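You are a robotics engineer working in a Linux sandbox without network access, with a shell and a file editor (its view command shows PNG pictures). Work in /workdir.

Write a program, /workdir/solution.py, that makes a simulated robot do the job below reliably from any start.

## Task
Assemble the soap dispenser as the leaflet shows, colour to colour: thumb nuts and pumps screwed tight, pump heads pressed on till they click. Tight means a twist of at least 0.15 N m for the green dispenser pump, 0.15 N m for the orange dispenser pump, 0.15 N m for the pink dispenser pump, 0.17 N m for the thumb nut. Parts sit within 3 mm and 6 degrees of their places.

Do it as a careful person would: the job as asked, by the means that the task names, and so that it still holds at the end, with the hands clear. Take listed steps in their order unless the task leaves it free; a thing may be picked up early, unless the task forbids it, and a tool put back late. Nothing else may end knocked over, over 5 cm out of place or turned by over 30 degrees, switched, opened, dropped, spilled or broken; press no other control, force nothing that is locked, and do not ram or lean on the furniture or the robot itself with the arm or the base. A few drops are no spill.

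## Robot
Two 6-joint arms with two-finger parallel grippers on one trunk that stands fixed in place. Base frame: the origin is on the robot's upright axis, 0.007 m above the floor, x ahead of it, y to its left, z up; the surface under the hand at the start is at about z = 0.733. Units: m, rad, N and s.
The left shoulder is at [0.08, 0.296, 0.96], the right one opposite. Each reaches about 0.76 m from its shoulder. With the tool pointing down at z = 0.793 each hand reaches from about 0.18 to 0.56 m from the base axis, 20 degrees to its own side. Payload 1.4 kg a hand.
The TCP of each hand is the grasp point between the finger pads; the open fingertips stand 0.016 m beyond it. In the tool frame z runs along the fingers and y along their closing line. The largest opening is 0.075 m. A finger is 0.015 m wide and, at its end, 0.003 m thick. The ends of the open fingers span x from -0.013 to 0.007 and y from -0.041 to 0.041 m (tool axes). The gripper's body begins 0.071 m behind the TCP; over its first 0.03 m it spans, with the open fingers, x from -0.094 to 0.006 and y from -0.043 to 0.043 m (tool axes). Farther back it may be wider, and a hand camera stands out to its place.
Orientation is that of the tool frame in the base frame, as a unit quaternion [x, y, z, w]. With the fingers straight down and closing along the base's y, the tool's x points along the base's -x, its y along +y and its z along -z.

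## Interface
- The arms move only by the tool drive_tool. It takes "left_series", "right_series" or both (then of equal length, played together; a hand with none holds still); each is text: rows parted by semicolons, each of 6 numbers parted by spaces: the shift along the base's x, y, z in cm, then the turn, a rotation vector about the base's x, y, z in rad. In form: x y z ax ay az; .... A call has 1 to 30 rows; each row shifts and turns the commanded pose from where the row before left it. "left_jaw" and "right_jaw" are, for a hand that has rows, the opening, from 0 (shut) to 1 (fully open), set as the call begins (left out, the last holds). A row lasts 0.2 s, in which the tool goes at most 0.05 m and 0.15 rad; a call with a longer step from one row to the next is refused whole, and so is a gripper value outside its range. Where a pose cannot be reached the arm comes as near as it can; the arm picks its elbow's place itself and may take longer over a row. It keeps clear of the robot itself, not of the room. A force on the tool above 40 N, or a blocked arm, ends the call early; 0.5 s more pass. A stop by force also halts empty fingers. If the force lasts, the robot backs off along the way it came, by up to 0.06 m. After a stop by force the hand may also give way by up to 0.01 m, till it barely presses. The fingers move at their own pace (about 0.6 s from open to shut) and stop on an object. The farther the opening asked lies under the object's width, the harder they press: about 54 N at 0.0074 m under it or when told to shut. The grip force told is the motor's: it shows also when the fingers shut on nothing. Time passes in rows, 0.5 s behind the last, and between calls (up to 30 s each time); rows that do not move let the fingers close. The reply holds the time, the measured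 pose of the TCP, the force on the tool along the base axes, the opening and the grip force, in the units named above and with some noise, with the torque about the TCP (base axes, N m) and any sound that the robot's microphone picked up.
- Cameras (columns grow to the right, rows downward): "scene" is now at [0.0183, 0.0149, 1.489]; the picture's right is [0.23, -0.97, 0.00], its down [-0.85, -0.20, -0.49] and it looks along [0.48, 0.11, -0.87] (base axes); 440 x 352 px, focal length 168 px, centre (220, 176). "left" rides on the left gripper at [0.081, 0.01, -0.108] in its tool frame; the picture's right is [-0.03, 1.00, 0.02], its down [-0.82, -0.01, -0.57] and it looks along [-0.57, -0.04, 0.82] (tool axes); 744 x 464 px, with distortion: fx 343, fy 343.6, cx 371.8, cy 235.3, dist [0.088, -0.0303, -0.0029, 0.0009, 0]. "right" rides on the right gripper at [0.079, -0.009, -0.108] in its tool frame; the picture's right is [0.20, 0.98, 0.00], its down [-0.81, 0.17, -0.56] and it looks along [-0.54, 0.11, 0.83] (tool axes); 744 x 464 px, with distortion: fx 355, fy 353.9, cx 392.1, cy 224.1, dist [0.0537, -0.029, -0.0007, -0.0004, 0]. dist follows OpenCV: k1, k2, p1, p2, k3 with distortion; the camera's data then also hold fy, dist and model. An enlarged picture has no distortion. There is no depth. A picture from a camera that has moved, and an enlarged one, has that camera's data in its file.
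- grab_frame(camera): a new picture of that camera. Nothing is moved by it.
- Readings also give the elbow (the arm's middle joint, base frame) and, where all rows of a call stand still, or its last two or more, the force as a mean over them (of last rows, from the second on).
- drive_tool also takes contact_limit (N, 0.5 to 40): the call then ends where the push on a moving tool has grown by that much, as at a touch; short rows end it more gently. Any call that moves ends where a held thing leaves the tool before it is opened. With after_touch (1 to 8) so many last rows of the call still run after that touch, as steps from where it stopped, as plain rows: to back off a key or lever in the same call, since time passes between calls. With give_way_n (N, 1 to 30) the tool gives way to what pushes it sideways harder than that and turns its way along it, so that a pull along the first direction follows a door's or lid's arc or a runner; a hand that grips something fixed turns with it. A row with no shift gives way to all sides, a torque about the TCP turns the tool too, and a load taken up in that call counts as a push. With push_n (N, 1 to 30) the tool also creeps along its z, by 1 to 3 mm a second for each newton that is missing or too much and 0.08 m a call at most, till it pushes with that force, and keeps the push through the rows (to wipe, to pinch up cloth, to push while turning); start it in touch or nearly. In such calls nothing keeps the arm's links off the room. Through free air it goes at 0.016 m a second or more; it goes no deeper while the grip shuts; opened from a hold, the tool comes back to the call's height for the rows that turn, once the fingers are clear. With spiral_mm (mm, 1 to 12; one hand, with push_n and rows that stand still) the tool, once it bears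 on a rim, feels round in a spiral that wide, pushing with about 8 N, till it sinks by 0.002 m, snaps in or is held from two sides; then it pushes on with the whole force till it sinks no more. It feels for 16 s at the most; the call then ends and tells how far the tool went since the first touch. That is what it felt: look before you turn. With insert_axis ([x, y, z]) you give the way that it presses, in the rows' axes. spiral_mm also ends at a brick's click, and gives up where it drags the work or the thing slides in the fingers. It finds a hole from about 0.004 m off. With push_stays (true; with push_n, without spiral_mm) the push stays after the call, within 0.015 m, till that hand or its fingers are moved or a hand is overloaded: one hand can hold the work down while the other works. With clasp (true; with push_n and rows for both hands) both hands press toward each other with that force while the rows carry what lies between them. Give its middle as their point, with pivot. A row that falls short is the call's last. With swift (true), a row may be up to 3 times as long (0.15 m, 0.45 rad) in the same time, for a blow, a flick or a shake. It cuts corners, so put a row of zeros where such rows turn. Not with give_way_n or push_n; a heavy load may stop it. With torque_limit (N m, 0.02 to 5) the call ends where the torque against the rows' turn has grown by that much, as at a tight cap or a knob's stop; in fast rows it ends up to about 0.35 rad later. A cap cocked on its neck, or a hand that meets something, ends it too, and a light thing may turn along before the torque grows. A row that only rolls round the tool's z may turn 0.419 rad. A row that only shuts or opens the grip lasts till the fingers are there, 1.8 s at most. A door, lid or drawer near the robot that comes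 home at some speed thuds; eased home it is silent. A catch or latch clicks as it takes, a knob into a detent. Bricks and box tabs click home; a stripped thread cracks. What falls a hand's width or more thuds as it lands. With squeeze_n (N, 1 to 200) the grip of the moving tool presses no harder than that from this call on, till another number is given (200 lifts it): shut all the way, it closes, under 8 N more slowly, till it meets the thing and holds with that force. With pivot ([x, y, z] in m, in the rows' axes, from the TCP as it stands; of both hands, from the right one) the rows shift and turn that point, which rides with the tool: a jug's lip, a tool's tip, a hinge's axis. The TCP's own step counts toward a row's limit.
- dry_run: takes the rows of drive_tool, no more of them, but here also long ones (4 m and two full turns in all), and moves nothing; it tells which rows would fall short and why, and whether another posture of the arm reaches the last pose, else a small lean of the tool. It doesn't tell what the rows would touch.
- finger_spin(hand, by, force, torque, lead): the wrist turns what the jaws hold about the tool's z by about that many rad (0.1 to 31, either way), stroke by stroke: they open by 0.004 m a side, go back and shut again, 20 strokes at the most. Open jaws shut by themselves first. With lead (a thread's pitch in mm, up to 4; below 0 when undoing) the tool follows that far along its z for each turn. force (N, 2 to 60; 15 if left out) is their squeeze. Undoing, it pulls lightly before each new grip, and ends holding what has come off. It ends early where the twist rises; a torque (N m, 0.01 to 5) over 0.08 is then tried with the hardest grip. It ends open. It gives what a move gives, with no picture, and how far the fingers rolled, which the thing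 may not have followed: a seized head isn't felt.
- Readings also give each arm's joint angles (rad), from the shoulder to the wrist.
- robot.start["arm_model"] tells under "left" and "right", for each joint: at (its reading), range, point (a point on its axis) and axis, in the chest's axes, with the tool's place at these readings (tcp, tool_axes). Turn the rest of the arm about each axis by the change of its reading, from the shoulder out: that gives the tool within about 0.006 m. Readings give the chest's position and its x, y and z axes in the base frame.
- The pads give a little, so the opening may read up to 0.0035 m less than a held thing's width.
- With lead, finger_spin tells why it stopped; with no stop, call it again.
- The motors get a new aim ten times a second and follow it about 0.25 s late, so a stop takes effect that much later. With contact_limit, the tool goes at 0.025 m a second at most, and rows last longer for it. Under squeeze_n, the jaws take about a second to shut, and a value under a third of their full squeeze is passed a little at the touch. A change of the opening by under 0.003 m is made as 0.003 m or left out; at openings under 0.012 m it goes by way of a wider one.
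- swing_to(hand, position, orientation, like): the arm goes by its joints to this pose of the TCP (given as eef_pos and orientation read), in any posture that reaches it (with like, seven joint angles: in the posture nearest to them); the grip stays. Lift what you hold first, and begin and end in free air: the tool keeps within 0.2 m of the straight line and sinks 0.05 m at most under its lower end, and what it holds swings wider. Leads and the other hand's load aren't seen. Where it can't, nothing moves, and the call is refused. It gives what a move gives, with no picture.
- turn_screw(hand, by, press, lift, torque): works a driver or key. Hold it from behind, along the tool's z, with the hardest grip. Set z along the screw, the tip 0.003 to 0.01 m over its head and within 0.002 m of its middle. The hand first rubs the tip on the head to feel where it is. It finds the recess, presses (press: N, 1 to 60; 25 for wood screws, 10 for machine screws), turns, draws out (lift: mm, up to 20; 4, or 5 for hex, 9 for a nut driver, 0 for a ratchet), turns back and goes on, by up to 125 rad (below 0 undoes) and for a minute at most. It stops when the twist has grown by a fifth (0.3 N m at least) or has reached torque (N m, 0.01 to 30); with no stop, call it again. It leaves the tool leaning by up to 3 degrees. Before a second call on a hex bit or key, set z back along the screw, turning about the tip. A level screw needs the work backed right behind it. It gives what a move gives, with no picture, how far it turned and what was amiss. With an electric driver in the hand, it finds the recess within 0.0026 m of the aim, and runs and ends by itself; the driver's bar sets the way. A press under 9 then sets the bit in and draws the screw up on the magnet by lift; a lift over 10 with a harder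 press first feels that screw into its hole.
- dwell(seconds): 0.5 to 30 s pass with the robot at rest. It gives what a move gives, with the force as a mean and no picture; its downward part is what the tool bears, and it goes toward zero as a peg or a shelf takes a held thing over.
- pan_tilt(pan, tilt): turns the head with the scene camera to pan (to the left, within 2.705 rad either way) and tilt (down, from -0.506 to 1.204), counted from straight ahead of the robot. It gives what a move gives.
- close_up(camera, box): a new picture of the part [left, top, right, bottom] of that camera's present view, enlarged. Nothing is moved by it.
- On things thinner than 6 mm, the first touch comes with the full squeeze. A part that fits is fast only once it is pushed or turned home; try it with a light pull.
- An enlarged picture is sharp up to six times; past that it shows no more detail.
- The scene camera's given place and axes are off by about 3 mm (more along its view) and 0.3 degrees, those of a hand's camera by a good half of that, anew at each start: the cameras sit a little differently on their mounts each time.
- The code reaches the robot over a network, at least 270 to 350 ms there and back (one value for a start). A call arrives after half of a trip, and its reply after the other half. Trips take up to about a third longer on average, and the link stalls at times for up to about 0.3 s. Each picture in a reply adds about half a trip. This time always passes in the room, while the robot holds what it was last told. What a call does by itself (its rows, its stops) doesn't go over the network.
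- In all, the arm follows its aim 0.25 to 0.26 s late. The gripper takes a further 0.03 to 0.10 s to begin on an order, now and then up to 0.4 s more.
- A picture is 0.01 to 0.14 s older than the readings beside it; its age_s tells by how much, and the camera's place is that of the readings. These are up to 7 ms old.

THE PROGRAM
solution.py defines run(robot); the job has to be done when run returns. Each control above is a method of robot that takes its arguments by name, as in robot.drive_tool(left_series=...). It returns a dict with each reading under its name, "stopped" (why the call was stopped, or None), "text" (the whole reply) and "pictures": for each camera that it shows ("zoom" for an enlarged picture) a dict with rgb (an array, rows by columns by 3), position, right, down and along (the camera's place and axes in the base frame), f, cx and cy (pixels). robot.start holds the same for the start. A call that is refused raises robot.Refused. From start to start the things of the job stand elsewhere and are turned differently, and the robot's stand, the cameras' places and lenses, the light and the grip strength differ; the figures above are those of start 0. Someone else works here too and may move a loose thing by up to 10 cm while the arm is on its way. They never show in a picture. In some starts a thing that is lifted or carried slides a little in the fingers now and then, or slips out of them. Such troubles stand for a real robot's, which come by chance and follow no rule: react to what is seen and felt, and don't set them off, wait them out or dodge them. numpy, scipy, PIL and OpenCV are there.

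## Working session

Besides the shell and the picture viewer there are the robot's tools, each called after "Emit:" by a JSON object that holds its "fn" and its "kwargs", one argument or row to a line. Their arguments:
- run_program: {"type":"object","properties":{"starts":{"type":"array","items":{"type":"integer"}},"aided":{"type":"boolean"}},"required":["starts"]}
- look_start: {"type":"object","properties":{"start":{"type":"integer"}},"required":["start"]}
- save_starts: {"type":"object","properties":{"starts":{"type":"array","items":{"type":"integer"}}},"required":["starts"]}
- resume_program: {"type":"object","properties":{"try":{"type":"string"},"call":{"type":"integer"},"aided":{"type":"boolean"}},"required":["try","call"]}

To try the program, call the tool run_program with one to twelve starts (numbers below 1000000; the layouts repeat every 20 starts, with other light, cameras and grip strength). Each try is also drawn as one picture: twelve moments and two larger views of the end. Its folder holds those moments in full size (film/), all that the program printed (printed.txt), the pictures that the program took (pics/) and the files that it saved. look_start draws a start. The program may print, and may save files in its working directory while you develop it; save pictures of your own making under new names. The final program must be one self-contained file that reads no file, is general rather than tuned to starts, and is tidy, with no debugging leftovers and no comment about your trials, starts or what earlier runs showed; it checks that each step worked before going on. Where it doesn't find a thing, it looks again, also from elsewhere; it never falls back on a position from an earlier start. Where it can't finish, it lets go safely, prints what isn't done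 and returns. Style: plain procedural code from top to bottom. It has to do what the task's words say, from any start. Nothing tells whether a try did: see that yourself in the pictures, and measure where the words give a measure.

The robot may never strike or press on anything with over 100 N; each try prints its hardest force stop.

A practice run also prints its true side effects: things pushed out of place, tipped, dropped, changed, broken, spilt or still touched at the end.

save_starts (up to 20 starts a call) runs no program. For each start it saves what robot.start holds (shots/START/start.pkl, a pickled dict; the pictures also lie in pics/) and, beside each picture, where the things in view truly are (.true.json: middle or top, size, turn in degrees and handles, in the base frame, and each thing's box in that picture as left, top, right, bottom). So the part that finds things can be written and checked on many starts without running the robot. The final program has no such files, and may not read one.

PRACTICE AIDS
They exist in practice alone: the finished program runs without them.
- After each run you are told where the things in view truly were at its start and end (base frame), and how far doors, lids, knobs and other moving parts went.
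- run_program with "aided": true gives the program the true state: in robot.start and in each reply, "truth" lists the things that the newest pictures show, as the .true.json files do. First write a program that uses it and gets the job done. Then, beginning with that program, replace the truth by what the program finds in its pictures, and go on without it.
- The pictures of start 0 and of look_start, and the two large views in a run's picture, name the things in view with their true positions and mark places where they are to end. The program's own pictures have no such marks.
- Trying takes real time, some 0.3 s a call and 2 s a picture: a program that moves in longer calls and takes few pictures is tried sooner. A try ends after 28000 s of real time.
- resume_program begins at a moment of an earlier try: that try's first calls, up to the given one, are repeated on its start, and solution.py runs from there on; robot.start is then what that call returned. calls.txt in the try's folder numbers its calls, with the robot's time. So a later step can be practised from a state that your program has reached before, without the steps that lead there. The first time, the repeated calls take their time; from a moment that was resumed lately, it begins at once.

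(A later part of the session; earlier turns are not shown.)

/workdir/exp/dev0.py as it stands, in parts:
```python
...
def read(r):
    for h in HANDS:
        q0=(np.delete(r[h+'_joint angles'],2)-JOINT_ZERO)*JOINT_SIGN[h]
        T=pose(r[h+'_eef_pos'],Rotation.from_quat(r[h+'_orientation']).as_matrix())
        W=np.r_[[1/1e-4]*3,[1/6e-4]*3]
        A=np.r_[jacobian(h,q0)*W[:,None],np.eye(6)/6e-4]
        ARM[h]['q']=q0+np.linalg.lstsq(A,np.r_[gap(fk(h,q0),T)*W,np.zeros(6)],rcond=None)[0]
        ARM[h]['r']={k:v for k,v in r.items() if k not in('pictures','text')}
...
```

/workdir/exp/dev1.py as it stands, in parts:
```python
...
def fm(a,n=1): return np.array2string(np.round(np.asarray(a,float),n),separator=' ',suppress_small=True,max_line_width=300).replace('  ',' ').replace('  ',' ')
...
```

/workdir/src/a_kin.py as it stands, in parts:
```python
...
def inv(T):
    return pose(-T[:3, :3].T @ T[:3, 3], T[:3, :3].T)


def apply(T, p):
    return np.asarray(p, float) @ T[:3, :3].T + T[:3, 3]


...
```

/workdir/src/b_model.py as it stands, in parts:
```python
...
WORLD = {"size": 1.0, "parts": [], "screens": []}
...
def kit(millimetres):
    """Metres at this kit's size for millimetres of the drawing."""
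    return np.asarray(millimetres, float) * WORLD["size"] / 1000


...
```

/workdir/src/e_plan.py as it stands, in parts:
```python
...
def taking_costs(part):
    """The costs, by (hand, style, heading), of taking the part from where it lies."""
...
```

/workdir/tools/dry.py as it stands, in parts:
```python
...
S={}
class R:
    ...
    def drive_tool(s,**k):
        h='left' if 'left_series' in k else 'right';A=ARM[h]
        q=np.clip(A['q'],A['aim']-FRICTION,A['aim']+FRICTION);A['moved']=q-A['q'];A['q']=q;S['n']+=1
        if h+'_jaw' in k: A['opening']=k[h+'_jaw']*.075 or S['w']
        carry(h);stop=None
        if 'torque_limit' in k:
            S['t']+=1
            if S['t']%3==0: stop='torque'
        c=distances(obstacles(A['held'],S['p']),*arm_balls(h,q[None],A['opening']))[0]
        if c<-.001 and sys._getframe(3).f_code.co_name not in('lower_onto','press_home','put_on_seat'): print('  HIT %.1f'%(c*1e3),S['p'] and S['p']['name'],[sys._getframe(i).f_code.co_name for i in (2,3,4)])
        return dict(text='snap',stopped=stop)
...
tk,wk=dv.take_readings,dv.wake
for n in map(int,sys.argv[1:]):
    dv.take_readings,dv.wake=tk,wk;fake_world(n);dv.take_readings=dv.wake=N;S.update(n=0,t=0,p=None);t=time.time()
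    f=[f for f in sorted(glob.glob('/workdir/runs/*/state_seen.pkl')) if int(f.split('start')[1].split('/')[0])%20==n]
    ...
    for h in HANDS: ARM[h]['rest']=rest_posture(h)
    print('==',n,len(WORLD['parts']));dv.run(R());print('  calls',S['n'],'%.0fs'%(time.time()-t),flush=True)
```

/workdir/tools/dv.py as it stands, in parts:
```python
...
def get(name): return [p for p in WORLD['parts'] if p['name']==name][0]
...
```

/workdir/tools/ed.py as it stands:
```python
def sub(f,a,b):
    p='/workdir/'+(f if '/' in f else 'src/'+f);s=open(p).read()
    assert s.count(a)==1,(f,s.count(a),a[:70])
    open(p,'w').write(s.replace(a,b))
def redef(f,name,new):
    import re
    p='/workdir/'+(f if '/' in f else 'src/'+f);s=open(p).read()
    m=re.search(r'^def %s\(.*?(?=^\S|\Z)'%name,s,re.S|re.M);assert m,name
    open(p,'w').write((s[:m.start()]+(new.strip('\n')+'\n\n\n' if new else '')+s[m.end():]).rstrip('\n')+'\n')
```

```bash
cd /workdir/tools && python3 - <<'E'
from ed import *
sub('tools/dry.py',"if S['t']%3==0: stop='torque'","if sys._getframe(3).f_locals['turned']>(34 if S['p']['kind']=='nut' else 13): stop='torque'")
sub('tools/dry.py',"if c<-.001 and sys","if c<-.001 and not(A['jaw']==0 and A['held'] is None) and not(S['p'] and S['p']['fitted'] and h+'_jaw' in k) and sys")
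s=open('dry.py').read()
s=s.replace("for n in map(int,sys.argv[1:]):\n","def setup(n):\n").replace("S.update(n=0,t=0,p=None);t=time.time()","S.update(n=0,t=0,p=None)").replace("    print('==',n","for n in map(int,sys.argv[1:]):\n    setup(n);t=time.time();print('==',n")
open('dry.py','w').write(s)
E
python3 -c "
from dry import *
setup(1);p=get('pink bottle');B=inv(WORLD['base'])
print(fm(apply(B@p['T'],kit([[0,0,0],[0,0,80],[0,0,100]])),3),fm((B@p['T'])[:3,:3],2))
c=taking_costs(p);print(np.isfinite(c).sum((1,2)))
"; python3 dry.py 0 2 3 4 5 6 7 8 9 > /tmp/d1 2>&1 & python3 dry.py 10 11 12 13 14 15 16 17 18 19 > /tmp/d2 2>&1; wait; cat /tmp/d1 /tmp/d2 | uniq | awk '!/lean/ || /via/ || $(NF-1)+$NF>5' | grep -v "strokes.*, \(1[2-9].\|2..\),"
```

```text
[[0.223 0.103 0.769]
 [0.167 0.158 0.769]
 [0.153 0.171 0.769]] [[-0. 0.7 -0.71]
 [-0. 0.71 0.7 ]
 [ 1. 0. 0. ]]
[0 0]
== 0 12
The dispenser is assembled.
  calls 448 28s
== 2 12
  early nut 0.9 inf
  nut left lean -60 0.9 3.3 via [ 44.8 -155.9 12.1] yaw -30 tilt 90.0
  HIT -1.1 nut ['swing', 'turn_by_strokes', 'screw_tight']
  HIT -1.5 nut ['swing', 'turn_by_strokes', 'screw_tight']
  HIT -1.8 nut ['swing', 'turn_by_strokes', 'screw_tight']
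  HIT -2.1 nut ['swing', 'turn_by_strokes', 'screw_tight']
  HIT -2.4 nut ['swing', 'turn_by_strokes', 'screw_tight']
  HIT -2.8 nut ['swing', 'turn_by_strokes', 'screw_tight']
  HIT -3.1 nut ['swing', 'turn_by_strokes', 'screw_tight']
The dispenser is assembled.
  calls 490 53s
== 3 12
Trouble with the bar: there is no way for the left hand
Trouble with the bar: there is no way for the left hand
Trouble with the bar: there is no way for the left hand
  HIT -4.0 nut ['travel', 'go_to', 'pick_up']
    strokes ('right', 75, 70)
  HIT -1.4 nut ['swing', 'turn_by_strokes', 'screw_tight']
  HIT -1.6 nut ['swing', 'turn_by_strokes', 'screw_tight']
  HIT -1.8 nut ['swing', 'turn_by_strokes', 'screw_tight']
  HIT -2.0 nut ['swing', 'turn_by_strokes', 'screw_tight']
  HIT -2.2 nut ['swing', 'turn_by_strokes', 'screw_tight']
  HIT -2.4 nut ['swing', 'turn_by_strokes', 'screw_tight']
  HIT -2.6 nut ['swing', 'turn_by_strokes', 'screw_tight']
  HIT -2.8 nut ['swing', 'turn_by_strokes', 'screw_tight']
  HIT -3.0 nut ['swing', 'turn_by_strokes', 'screw_tight']
  HIT -3.2 nut ['swing', 'turn_by_strokes', 'screw_tight']
  HIT -3.4 nut ['swing', 'turn_by_strokes', 'screw_tight']
  HIT -3.6 nut ['swing', 'turn_by_strokes', 'screw_tight']
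  HIT -3.9 nut ['swing', 'turn_by_strokes', 'screw_tight']
  HIT -4.1 nut ['swing', 'turn_by_strokes', 'screw_tight']
  HIT -4.3 nut ['swing', 'turn_by_strokes', 'screw_tight']
  HIT -4.5 nut ['swing', 'turn_by_strokes', 'screw_tight']
  HIT -4.7 nut ['swing', 'turn_by_strokes', 'screw_tight']
  HIT -4.9 nut ['swing', 'turn_by_strokes', 'screw_tight']
  HIT -5.1 nut ['swing', 'turn_by_strokes', 'screw_tight']
  HIT -5.3 nut ['swing', 'turn_by_strokes', 'screw_tight']
  HIT -5.1 nut ['swing', 'turn_by_strokes', 'screw_tight']
  HIT -4.9 nut ['swing', 'turn_by_strokes', 'screw_tight']
  HIT -4.7 nut ['swing', 'turn_by_strokes', 'screw_tight']
  HIT -4.8 nut ['swing', 'turn_by_strokes', 'screw_tight']
  HIT -5.0 nut ['swing', 'turn_by_strokes', 'screw_tight']
  HIT -5.2 nut ['swing', 'turn_by_strokes', 'screw_tight']
  HIT -5.4 nut ['slide', 'let_go', 'turn_by_strokes']
  HIT -1.5 orange pump ['swing', 'turn_by_strokes', 'screw_tight']
  HIT -2.6 orange pump ['swing', 'turn_by_strokes', 'screw_tight']
    strokes ('left', 105, 40)
  HIT -1.6 pink pump ['swing', 'turn_by_strokes', 'screw_tight']
  HIT -2.5 pink pump ['swing', 'turn_by_strokes', 'screw_tight']
  HIT -3.4 pink pump ['swing', 'turn_by_strokes', 'screw_tight']
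  HIT -4.2 pink pump ['swing', 'turn_by_strokes', 'screw_tight']
  pink head left lean -10 0.8 3.3 via [ -29. -106.2 10.5] yaw 45 tilt 0.0
The dispenser is assembled.
  calls 625 35s
== 4 12
  orange bottle left lean 120 1.2 4.0 via [-234.6 57.3 18.9] yaw -150 tilt 90.0
    strokes ('right', 90, 60)
  HIT -1.3 nut ['swing', 'turn_by_strokes', 'screw_tight']
  HIT -1.5 nut ['swing', 'turn_by_strokes', 'screw_tight']
  HIT -1.8 nut ['swing', 'turn_by_strokes', 'screw_tight']
  HIT -2.0 nut ['swing', 'turn_by_strokes', 'screw_tight']
  HIT -2.3 nut ['swing', 'turn_by_strokes', 'screw_tight']
  HIT -2.5 nut ['swing', 'turn_by_strokes', 'screw_tight']
  HIT -2.8 nut ['swing', 'turn_by_strokes', 'screw_tight']
  HIT -3.0 nut ['swing', 'turn_by_strokes', 'screw_tight']
  HIT -3.3 nut ['swing', 'turn_by_strokes', 'screw_tight']
  HIT -3.5 nut ['swing', 'turn_by_strokes', 'screw_tight']
  HIT -3.8 nut ['swing', 'turn_by_strokes', 'screw_tight']
  HIT -4.0 nut ['swing', 'turn_by_strokes', 'screw_tight']
  HIT -4.3 nut ['swing', 'turn_by_strokes', 'screw_tight']
  HIT -4.5 nut ['swing', 'turn_by_strokes', 'screw_tight']
  HIT -4.8 nut ['swing', 'turn_by_strokes', 'screw_tight']
  HIT -5.0 nut ['swing', 'turn_by_strokes', 'screw_tight']
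  HIT -5.3 nut ['swing', 'turn_by_strokes', 'screw_tight']
  HIT -5.1 nut ['swing', 'turn_by_strokes', 'screw_tight']
  HIT -4.9 nut ['swing', 'turn_by_strokes', 'screw_tight']
  HIT -4.6 nut ['swing', 'turn_by_strokes', 'screw_tight']
  HIT -4.4 nut ['swing', 'turn_by_strokes', 'screw_tight']
  HIT -4.3 nut ['swing', 'turn_by_strokes', 'screw_tight']
    strokes ('right', 105, 60)
  HIT -1.8 pink pump ['swing', 'turn_by_strokes', 'screw_tight']
  HIT -2.7 pink pump ['swing', 'turn_by_strokes', 'screw_tight']
  HIT -3.5 pink pump ['swing', 'turn_by_strokes', 'screw_tight']
  HIT -4.4 pink pump ['swing', 'turn_by_strokes', 'screw_tight']
  HIT -4.9 pink pump ['swing', 'turn_by_strokes', 'screw_tight']
  HIT -1.6 green pump ['swing', 'turn_by_strokes', 'screw_tight']
  HIT -2.6 green pump ['swing', 'turn_by_strokes', 'screw_tight']
  HIT -3.5 green pump ['swing', 'turn_by_strokes', 'screw_tight']
  pink head left lean 0 0.3 3.4 via [-172.8 -164. 10.3] yaw 105 tilt 0.0
The dispenser is assembled.
  calls 579 32s
== 5 12
    strokes ('right', 105, 50)
Trouble with the pink head: no grasp takes it to its seat
Trouble with the pink head: no grasp takes it to its seat
Stopped: not every head could be fitted
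Not done: pink head
  calls 450 169s
== 6 12
    strokes ('right', 90, 50)
  HIT -1.1 nut ['swing', 'turn_by_strokes', 'screw_tight']
  HIT -1.4 nut ['swing', 'turn_by_strokes', 'screw_tight']
  HIT -1.6 nut ['swing', 'turn_by_strokes', 'screw_tight']
  HIT -1.9 nut ['swing', 'turn_by_strokes', 'screw_tight']
  HIT -2.1 nut ['swing', 'turn_by_strokes', 'screw_tight']
  HIT -2.4 nut ['swing', 'turn_by_strokes', 'screw_tight']
  HIT -2.6 nut ['swing', 'turn_by_strokes', 'screw_tight']
  HIT -2.9 nut ['swing', 'turn_by_strokes', 'screw_tight']
  HIT -3.1 nut ['swing', 'turn_by_strokes', 'screw_tight']
  HIT -3.4 nut ['swing', 'turn_by_strokes', 'screw_tight']
  HIT -3.6 nut ['swing', 'turn_by_strokes', 'screw_tight']
  HIT -3.9 nut ['swing', 'turn_by_strokes', 'screw_tight']
  HIT -4.1 nut ['swing', 'turn_by_strokes', 'screw_tight']
  HIT -4.4 nut ['swing', 'turn_by_strokes', 'screw_tight']
  HIT -4.6 nut ['swing', 'turn_by_strokes', 'screw_tight']
  HIT -4.9 nut ['swing', 'turn_by_strokes', 'screw_tight']
  HIT -5.1 nut ['swing', 'turn_by_strokes', 'screw_tight']
  HIT -5.4 nut ['swing', 'turn_by_strokes', 'screw_tight']
    strokes ('left', 105, 40)
The dispenser is assembled.
  calls 514 23s
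== 7 12
Trouble with the nut: there is no way for the left hand
    strokes ('right', 90, 60)
  HIT -1.0 nut ['swing', 'turn_by_strokes', 'screw_tight']
  HIT -1.3 nut ['swing', 'turn_by_strokes', 'screw_tight']
  HIT -1.5 nut ['swing', 'turn_by_strokes', 'screw_tight']
  HIT -1.8 nut ['swing', 'turn_by_strokes', 'screw_tight']
  HIT -2.0 nut ['swing', 'turn_by_strokes', 'screw_tight']
  HIT -2.3 nut ['swing', 'turn_by_strokes', 'screw_tight']
  HIT -2.5 nut ['swing', 'turn_by_strokes', 'screw_tight']
  HIT -2.8 nut ['swing', 'turn_by_strokes', 'screw_tight']
  HIT -3.0 nut ['swing', 'turn_by_strokes', 'screw_tight']
  HIT -3.3 nut ['swing', 'turn_by_strokes', 'screw_tight']
  HIT -3.5 nut ['swing', 'turn_by_strokes', 'screw_tight']
  HIT -3.8 nut ['swing', 'turn_by_strokes', 'screw_tight']
  HIT -4.0 nut ['swing', 'turn_by_strokes', 'screw_tight']
  HIT -4.3 nut ['swing', 'turn_by_strokes', 'screw_tight']
  HIT -4.5 nut ['swing', 'turn_by_strokes', 'screw_tight']
  HIT -4.8 nut ['swing', 'turn_by_strokes', 'screw_tight']
  HIT -5.0 nut ['swing', 'turn_by_strokes', 'screw_tight']
  HIT -5.3 nut ['swing', 'turn_by_strokes', 'screw_tight']
  HIT -5.5 nut ['swing', 'turn_by_strokes', 'screw_tight']
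  HIT -5.2 nut ['swing', 'turn_by_strokes', 'screw_tight']
    strokes ('right', 105, 60)
  HIT -1.8 pink pump ['swing', 'turn_by_strokes', 'screw_tight']
  HIT -2.7 pink pump ['swing', 'turn_by_strokes', 'screw_tight']
  HIT -3.6 pink pump ['swing', 'turn_by_strokes', 'screw_tight']
  HIT -4.4 pink pump ['swing', 'turn_by_strokes', 'screw_tight']
  pink head left lean 30 0.6 3.4 via [ -44.6 -102.4 10.8] yaw -90 tilt 0.0
The dispenser is assembled.
  calls 554 30s
== 8 12
Trouble with the pink bottle: no grasp takes it to its seat
  pink bottle left lean 110 1.1 4.0 via [-218.3 -116. 19.5] yaw 60 tilt 90.0
  HIT -5.3 pink bottle ['slide', 'let_go', 'put_on_seat']
Trouble with the bar: there is no way for the left hand
Trouble with the bar: there is no way for the left hand
Trouble with the bar: there is no way for the left hand
Trouble with the bar: there is no way for the left hand
Trouble with the bar: there is no way for the left hand
Trouble with the bar: there is no way for the left hand
Trouble with the bar: there is no way for the left hand
Trouble with the bar: there is no way for the left hand
Trouble with the bar: there is no way for the left hand
Stopped: not every bar could be fitted
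Not done: bar, green pump, orange pump, pink pump, green head, orange head, pink head, nut, nut
  calls 255 43s
== 9 12
Trouble with the bar: there is no way for the left hand
Trouble with the bar: there is no way for the left hand
Trouble with the bar: there is no way for the left hand
Trouble with the bar: there is no way for the left hand
Trouble with the bar: there is no way for the left hand
Trouble with the bar: there is no way for the left hand
Trouble with the bar: there is no way for the left hand
Trouble with the bar: there is no way for the left hand
Trouble with the bar: there is no way for the left hand
Stopped: not every bar could be fitted
Not done: bar, green pump, green head, orange pump, orange head, pink pump, pink head, nut, nut
  calls 236 25s
== 10 11
  early green head 0.7 3.7
  green head right lean 30 0.7 3.0 via [-208.6 -82.2 10.1] yaw 120 tilt 0.0
Trouble with the nut: no grasp takes it to its seat
Trouble with the nut: no grasp takes it to its seat
Stopped: not every nut could be fitted
Not done: green pump, orange pump, pink pump, green head, pink head, nut
  calls 170 47s
== 11 12
    strokes ('right', 90, 60)
  HIT -1.2 nut ['swing', 'turn_by_strokes', 'screw_tight']
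  HIT -1.4 nut ['swing', 'turn_by_strokes', 'screw_tight']
  HIT -1.7 nut ['swing', 'turn_by_strokes', 'screw_tight']
  HIT -1.9 nut ['swing', 'turn_by_strokes', 'screw_tight']
  HIT -2.2 nut ['swing', 'turn_by_strokes', 'screw_tight']
  HIT -2.4 nut ['swing', 'turn_by_strokes', 'screw_tight']
  HIT -2.7 nut ['swing', 'turn_by_strokes', 'screw_tight']
  HIT -2.9 nut ['swing', 'turn_by_strokes', 'screw_tight']
  HIT -3.2 nut ['swing', 'turn_by_strokes', 'screw_tight']
  HIT -3.4 nut ['swing', 'turn_by_strokes', 'screw_tight']
  HIT -3.7 nut ['swing', 'turn_by_strokes', 'screw_tight']
  HIT -3.9 nut ['swing', 'turn_by_strokes', 'screw_tight']
  HIT -4.2 nut ['swing', 'turn_by_strokes', 'screw_tight']
  HIT -4.4 nut ['swing', 'turn_by_strokes', 'screw_tight']
  HIT -4.7 nut ['swing', 'turn_by_strokes', 'screw_tight']
  HIT -4.9 nut ['swing', 'turn_by_strokes', 'screw_tight']
  HIT -5.2 nut ['swing', 'turn_by_strokes', 'screw_tight']
  HIT -5.4 nut ['swing', 'turn_by_strokes', 'screw_tight']
  HIT -5.3 nut ['swing', 'turn_by_strokes', 'screw_tight']
  HIT -5.1 nut ['swing', 'turn_by_strokes', 'screw_tight']
    strokes ('right', 75, 50)
  HIT -1.2 pink pump ['swing', 'turn_by_strokes', 'screw_tight']
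  HIT -1.9 pink pump ['swing', 'turn_by_strokes', 'screw_tight']
  HIT -2.5 pink pump ['swing', 'turn_by_strokes', 'screw_tight']
  HIT -3.1 pink pump ['swing', 'turn_by_strokes', 'screw_tight']
  HIT -3.7 pink pump ['swing', 'turn_by_strokes', 'screw_tight']
  HIT -4.4 pink pump ['swing', 'turn_by_strokes', 'screw_tight']
  pink head left lean 0 0.3 3.3 via [-177. -141.6 10.8] yaw 15 tilt 0.0
The dispenser is assembled.
  calls 547 29s
== 12 12
  HIT -1.2 nut ['swing', 'turn_by_strokes', 'screw_tight']
  HIT -1.5 nut ['swing', 'turn_by_strokes', 'screw_tight']
  HIT -1.8 nut ['swing', 'turn_by_strokes', 'screw_tight']
  HIT -2.2 nut ['swing', 'turn_by_strokes', 'screw_tight']
  HIT -2.5 nut ['swing', 'turn_by_strokes', 'screw_tight']
  HIT -2.8 nut ['swing', 'turn_by_strokes', 'screw_tight']
  HIT -3.2 nut ['swing', 'turn_by_strokes', 'screw_tight']
  HIT -3.5 nut ['swing', 'turn_by_strokes', 'screw_tight']
  HIT -3.8 nut ['swing', 'turn_by_strokes', 'screw_tight']
  HIT -4.2 nut ['swing', 'turn_by_strokes', 'screw_tight']
  HIT -4.5 nut ['swing', 'turn_by_strokes', 'screw_tight']
The dispenser is assembled.
  calls 470 27s
== 13 12
    strokes ('right', 90, 60)
  HIT -1.1 nut ['swing', 'turn_by_strokes', 'screw_tight']
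  HIT -1.3 nut ['swing', 'turn_by_strokes', 'screw_tight']
  HIT -1.6 nut ['swing', 'turn_by_strokes', 'screw_tight']
  HIT -1.8 nut ['swing', 'turn_by_strokes', 'screw_tight']
  HIT -2.1 nut ['swing', 'turn_by_strokes', 'screw_tight']
  HIT -2.3 nut ['swing', 'turn_by_strokes', 'screw_tight']
  HIT -2.6 nut ['swing', 'turn_by_strokes', 'screw_tight']
  HIT -2.8 nut ['swing', 'turn_by_strokes', 'screw_tight']
  HIT -3.1 nut ['swing', 'turn_by_strokes', 'screw_tight']
  HIT -3.3 nut ['swing', 'turn_by_strokes', 'screw_tight']
  HIT -3.6 nut ['swing', 'turn_by_strokes', 'screw_tight']
  HIT -3.8 nut ['swing', 'turn_by_strokes', 'screw_tight']
  HIT -4.1 nut ['swing', 'turn_by_strokes', 'screw_tight']
  HIT -4.3 nut ['swing', 'turn_by_strokes', 'screw_tight']
  HIT -4.6 nut ['swing', 'turn_by_strokes', 'screw_tight']
  HIT -4.8 nut ['swing', 'turn_by_strokes', 'screw_tight']
  HIT -5.1 nut ['swing', 'turn_by_strokes', 'screw_tight']
  HIT -5.3 nut ['swing', 'turn_by_strokes', 'screw_tight']
  HIT -5.4 nut ['swing', 'turn_by_strokes', 'screw_tight']
  HIT -5.2 nut ['swing', 'turn_by_strokes', 'screw_tight']
    strokes ('left', 90, 40)
The dispenser is assembled.
  calls 507 26s
== 14 12
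  early nut 1.2 inf
  nut left lean 70 1.2 4.3 via [-175.1 -142.  8.8] yaw -150 tilt 0.0
  early nut 5.2 inf
  nut right lean 50 5.2 5.0 via [ 33.1 -142.  8.8] yaw 0 tilt 0.0
Trouble with the green bottle: no grasp takes it to its seat
  green bottle left lean 110 1.0 3.5 via [-246. 17.6 21.8] yaw -105 tilt 90.0
  HIT -1.6 nut ['swing', 'turn_by_strokes', 'screw_tight']
    strokes ('right', 105, 50)
  HIT -1.0 nut ['swing', 'turn_by_strokes', 'screw_tight']
  HIT -1.3 nut ['swing', 'turn_by_strokes', 'screw_tight']
  HIT -1.6 nut ['swing', 'turn_by_strokes', 'screw_tight']
  HIT -1.9 nut ['swing', 'turn_by_strokes', 'screw_tight']
  HIT -1.8 pink pump ['swing', 'turn_by_strokes', 'screw_tight']
  HIT -2.8 pink pump ['swing', 'turn_by_strokes', 'screw_tight']
  HIT -3.8 pink pump ['swing', 'turn_by_strokes', 'screw_tight']
  HIT -4.5 pink pump ['swing', 'turn_by_strokes', 'screw_tight']
  HIT -1.6 orange pump ['swing', 'turn_by_strokes', 'screw_tight']
  HIT -2.8 orange pump ['swing', 'turn_by_strokes', 'screw_tight']
  pink head left lean 10 2.0 3.3 via [ -37.1 -101.6 9.9] yaw -30 tilt 0.0
The dispenser is assembled.
  calls 570 45s
== 15 12
Trouble with the nut: no grasp takes it to its seat
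    strokes ('left', 75, 40)
  HIT -1.1 nut ['swing', 'turn_by_strokes', 'screw_tight']
  HIT -1.3 nut ['swing', 'turn_by_strokes', 'screw_tight']
  HIT -1.5 nut ['swing', 'turn_by_strokes', 'screw_tight']
  HIT -1.7 nut ['swing', 'turn_by_strokes', 'screw_tight']
  HIT -1.9 nut ['swing', 'turn_by_strokes', 'screw_tight']
  HIT -2.2 nut ['swing', 'turn_by_strokes', 'screw_tight']
  HIT -2.4 nut ['swing', 'turn_by_strokes', 'screw_tight']
  HIT -2.6 nut ['swing', 'turn_by_strokes', 'screw_tight']
  HIT -2.8 nut ['swing', 'turn_by_strokes', 'screw_tight']
  HIT -3.0 nut ['swing', 'turn_by_strokes', 'screw_tight']
  HIT -3.2 nut ['swing', 'turn_by_strokes', 'screw_tight']
  HIT -3.4 nut ['swing', 'turn_by_strokes', 'screw_tight']
  HIT -3.6 nut ['swing', 'turn_by_strokes', 'screw_tight']
  HIT -3.8 nut ['swing', 'turn_by_strokes', 'screw_tight']
  HIT -4.0 nut ['swing', 'turn_by_strokes', 'screw_tight']
  HIT -4.2 nut ['swing', 'turn_by_strokes', 'screw_tight']
  HIT -4.4 nut ['swing', 'turn_by_strokes', 'screw_tight']
  HIT -4.6 nut ['swing', 'turn_by_strokes', 'screw_tight']
  HIT -4.9 nut ['swing', 'turn_by_strokes', 'screw_tight']
  HIT -5.1 nut ['swing', 'turn_by_strokes', 'screw_tight']
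  HIT -5.3 nut ['swing', 'turn_by_strokes', 'screw_tight']
  HIT -5.1 nut ['swing', 'turn_by_strokes', 'screw_tight']
  HIT -4.9 nut ['swing', 'turn_by_strokes', 'screw_tight']
  HIT -4.7 nut ['swing', 'turn_by_strokes', 'screw_tight']
  HIT -4.5 nut ['swing', 'turn_by_strokes', 'screw_tight']
  HIT -4.4 nut ['swing', 'turn_by_strokes', 'screw_tight']
Trouble with the nut: no grasp takes it to its seat
Stopped: not every nut could be fitted
Not done: green pump, orange pump, pink pump, green head, orange head, pink head, nut
  calls 240 38s
== 16 12
    strokes ('right', 75, 60)
  HIT -1.9 nut ['swing', 'turn_by_strokes', 'screw_tight']
  HIT -2.1 nut ['swing', 'turn_by_strokes', 'screw_tight']
  HIT -2.3 nut ['swing', 'turn_by_strokes', 'screw_tight']
  HIT -2.6 nut ['swing', 'turn_by_strokes', 'screw_tight']
  HIT -2.8 nut ['swing', 'turn_by_strokes', 'screw_tight']
  HIT -3.0 nut ['swing', 'turn_by_strokes', 'screw_tight']
  HIT -3.2 nut ['swing', 'turn_by_strokes', 'screw_tight']
  HIT -3.4 nut ['swing', 'turn_by_strokes', 'screw_tight']
  HIT -3.6 nut ['swing', 'turn_by_strokes', 'screw_tight']
  HIT -3.8 nut ['swing', 'turn_by_strokes', 'screw_tight']
  HIT -4.0 nut ['swing', 'turn_by_strokes', 'screw_tight']
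  HIT -4.2 nut ['swing', 'turn_by_strokes', 'screw_tight']
  HIT -4.4 nut ['swing', 'turn_by_strokes', 'screw_tight']
  HIT -4.6 nut ['swing', 'turn_by_strokes', 'screw_tight']
  HIT -4.8 nut ['swing', 'turn_by_strokes', 'screw_tight']
  HIT -5.0 nut ['swing', 'turn_by_strokes', 'screw_tight']
  HIT -5.3 nut ['swing', 'turn_by_strokes', 'screw_tight']
  HIT -5.0 nut ['swing', 'turn_by_strokes', 'screw_tight']
  HIT -4.8 nut ['swing', 'turn_by_strokes', 'screw_tight']
  HIT -4.6 nut ['swing', 'turn_by_strokes', 'screw_tight']
  HIT -4.4 nut ['swing', 'turn_by_strokes', 'screw_tight']
  HIT -4.2 nut ['swing', 'turn_by_strokes', 'screw_tight']
  HIT -4.3 nut ['swing', 'turn_by_strokes', 'screw_tight']
  HIT -4.5 nut ['swing', 'turn_by_strokes', 'screw_tight']
  HIT -4.7 nut ['swing', 'turn_by_strokes', 'screw_tight']
  HIT -4.9 nut ['swing', 'turn_by_strokes', 'screw_tight']
  HIT -5.1 nut ['swing', 'turn_by_strokes', 'screw_tight']
  HIT -1.6 nut ['slide', 'let_go', 'turn_by_strokes']
  HIT -2.0 orange pump ['swing', 'turn_by_strokes', 'screw_tight']
  HIT -3.2 orange pump ['swing', 'turn_by_strokes', 'screw_tight']
    strokes ('left', 105, 40)
  HIT -1.6 pink pump ['swing', 'turn_by_strokes', 'screw_tight']
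  HIT -2.5 pink pump ['swing', 'turn_by_strokes', 'screw_tight']
  HIT -3.4 pink pump ['swing', 'turn_by_strokes', 'screw_tight']
  HIT -4.3 pink pump ['swing', 'turn_by_strokes', 'screw_tight']
  HIT -5.0 pink pump ['swing', 'turn_by_strokes', 'screw_tight']
  pink head left lean 0 0.3 3.4 via [-183.5 -103.3 10.1] yaw 30 tilt 0.0
The dispenser is assembled.
  calls 558 30s
== 17 12
  early green head 0.7 3.7
    strokes ('right', 90, 50)
  HIT -1.4 nut ['swing', 'turn_by_strokes', 'screw_tight']
  HIT -1.6 nut ['swing', 'turn_by_strokes', 'screw_tight']
  HIT -1.9 nut ['swing', 'turn_by_strokes', 'screw_tight']
  HIT -2.1 nut ['swing', 'turn_by_strokes', 'screw_tight']
  HIT -2.4 nut ['swing', 'turn_by_strokes', 'screw_tight']
  HIT -2.6 nut ['swing', 'turn_by_strokes', 'screw_tight']
  HIT -2.9 nut ['swing', 'turn_by_strokes', 'screw_tight']
  HIT -3.1 nut ['swing', 'turn_by_strokes', 'screw_tight']
  HIT -3.4 nut ['swing', 'turn_by_strokes', 'screw_tight']
  HIT -3.6 nut ['swing', 'turn_by_strokes', 'screw_tight']
  HIT -3.9 nut ['swing', 'turn_by_strokes', 'screw_tight']
  HIT -4.1 nut ['swing', 'turn_by_strokes', 'screw_tight']
  HIT -4.4 nut ['swing', 'turn_by_strokes', 'screw_tight']
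  HIT -4.6 nut ['swing', 'turn_by_strokes', 'screw_tight']
  HIT -4.9 nut ['swing', 'turn_by_strokes', 'screw_tight']
  HIT -5.1 nut ['swing', 'turn_by_strokes', 'screw_tight']
  HIT -4.9 nut ['swing', 'turn_by_strokes', 'screw_tight']
  HIT -4.6 nut ['swing', 'turn_by_strokes', 'screw_tight']
  HIT -4.4 nut ['swing', 'turn_by_strokes', 'screw_tight']
  HIT -4.1 nut ['swing', 'turn_by_strokes', 'screw_tight']
  HIT -4.4 nut ['swing', 'turn_by_strokes', 'screw_tight']
  HIT -1.4 pink pump ['swing', 'turn_by_strokes', 'screw_tight']
  HIT -2.4 pink pump ['swing', 'turn_by_strokes', 'screw_tight']
  HIT -3.4 pink pump ['swing', 'turn_by_strokes', 'screw_tight']
  HIT -4.2 pink pump ['swing', 'turn_by_strokes', 'screw_tight']
Trouble with the pink head: no grasp takes it to its seat
  orange head left lean 0 0.9 3.0 via [-199.4 -109.7 10.1] yaw 60 tilt 0.0
Trouble with the pink head: no grasp takes it to its seat
Stopped: not every head could be fitted
Not done: pink head
  calls 501 169s
== 18 12
    strokes ('right', 105, 50)
    strokes ('right', 105, 50)
  HIT -1.4 pink pump ['swing', 'turn_by_strokes', 'screw_tight']
  HIT -2.3 pink pump ['swing', 'turn_by_strokes', 'screw_tight']
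  HIT -3.1 pink pump ['swing', 'turn_by_strokes', 'screw_tight']
  HIT -4.0 pink pump ['swing', 'turn_by_strokes', 'screw_tight']
  HIT -4.9 pink pump ['swing', 'turn_by_strokes', 'screw_tight']
  HIT -1.5 orange pump ['swing', 'turn_by_strokes', 'screw_tight']
  HIT -2.1 orange pump ['swing', 'turn_by_strokes', 'screw_tight']
  HIT -1.3 green pump ['swing', 'turn_by_strokes', 'screw_tight']
  HIT -2.3 green pump ['swing', 'turn_by_strokes', 'screw_tight']
  HIT -3.3 green pump ['swing', 'turn_by_strokes', 'screw_tight']
  HIT -4.3 green pump ['swing', 'turn_by_strokes', 'screw_tight']
  HIT -4.9 green pump ['swing', 'turn_by_strokes', 'screw_tight']
Trouble with the green head: no grasp takes it to its seat
  orange head right lean -50 4.8 3.8 via [-167.9 -146.2 9.8] yaw 30 tilt 0.0
Trouble with the pink head: no grasp takes it to its seat
Trouble with the green head: no grasp takes it to its seat
Trouble with the pink head: no grasp takes it to its seat
Trouble with the green head: no grasp takes it to its seat
Trouble with the pink head: no grasp takes it to its seat
Trouble with the green head: no grasp takes it to its seat
Trouble with the pink head: no grasp takes it to its seat
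Trouble with the green head: no grasp takes it to its seat
Trouble with the pink head: no grasp takes it to its seat
Stopped: not every head could be fitted
Not done: green head, pink head
  calls 508 144s
== 19 12
Trouble with the pink bottle: no grasp takes it to its seat
Trouble with the pink bottle: no grasp takes it to its seat
Stopped: not every bottle could be fitted
Not done: pink bottle, bar, green pump, orange pump, pink pump, green head, orange head, pink head, nut, nut
  calls 45 24s
```

```bash
cd /workdir; ls; wc -l src/*.py exp/dev1.py tools/dry.py
```

```text
exp
pics
runs
shots
solution.py
src
start0
tools
   139 src/a_kin.py
   132 src/b_model.py
   250 src/c_vis.py
   497 src/d_arm.py
   201 src/e_plan.py
   441 src/f_find.py
   141 src/g_hand.py
   287 src/h_job.py
    69 exp/dev1.py
    44 tools/dry.py
  2201 total
```

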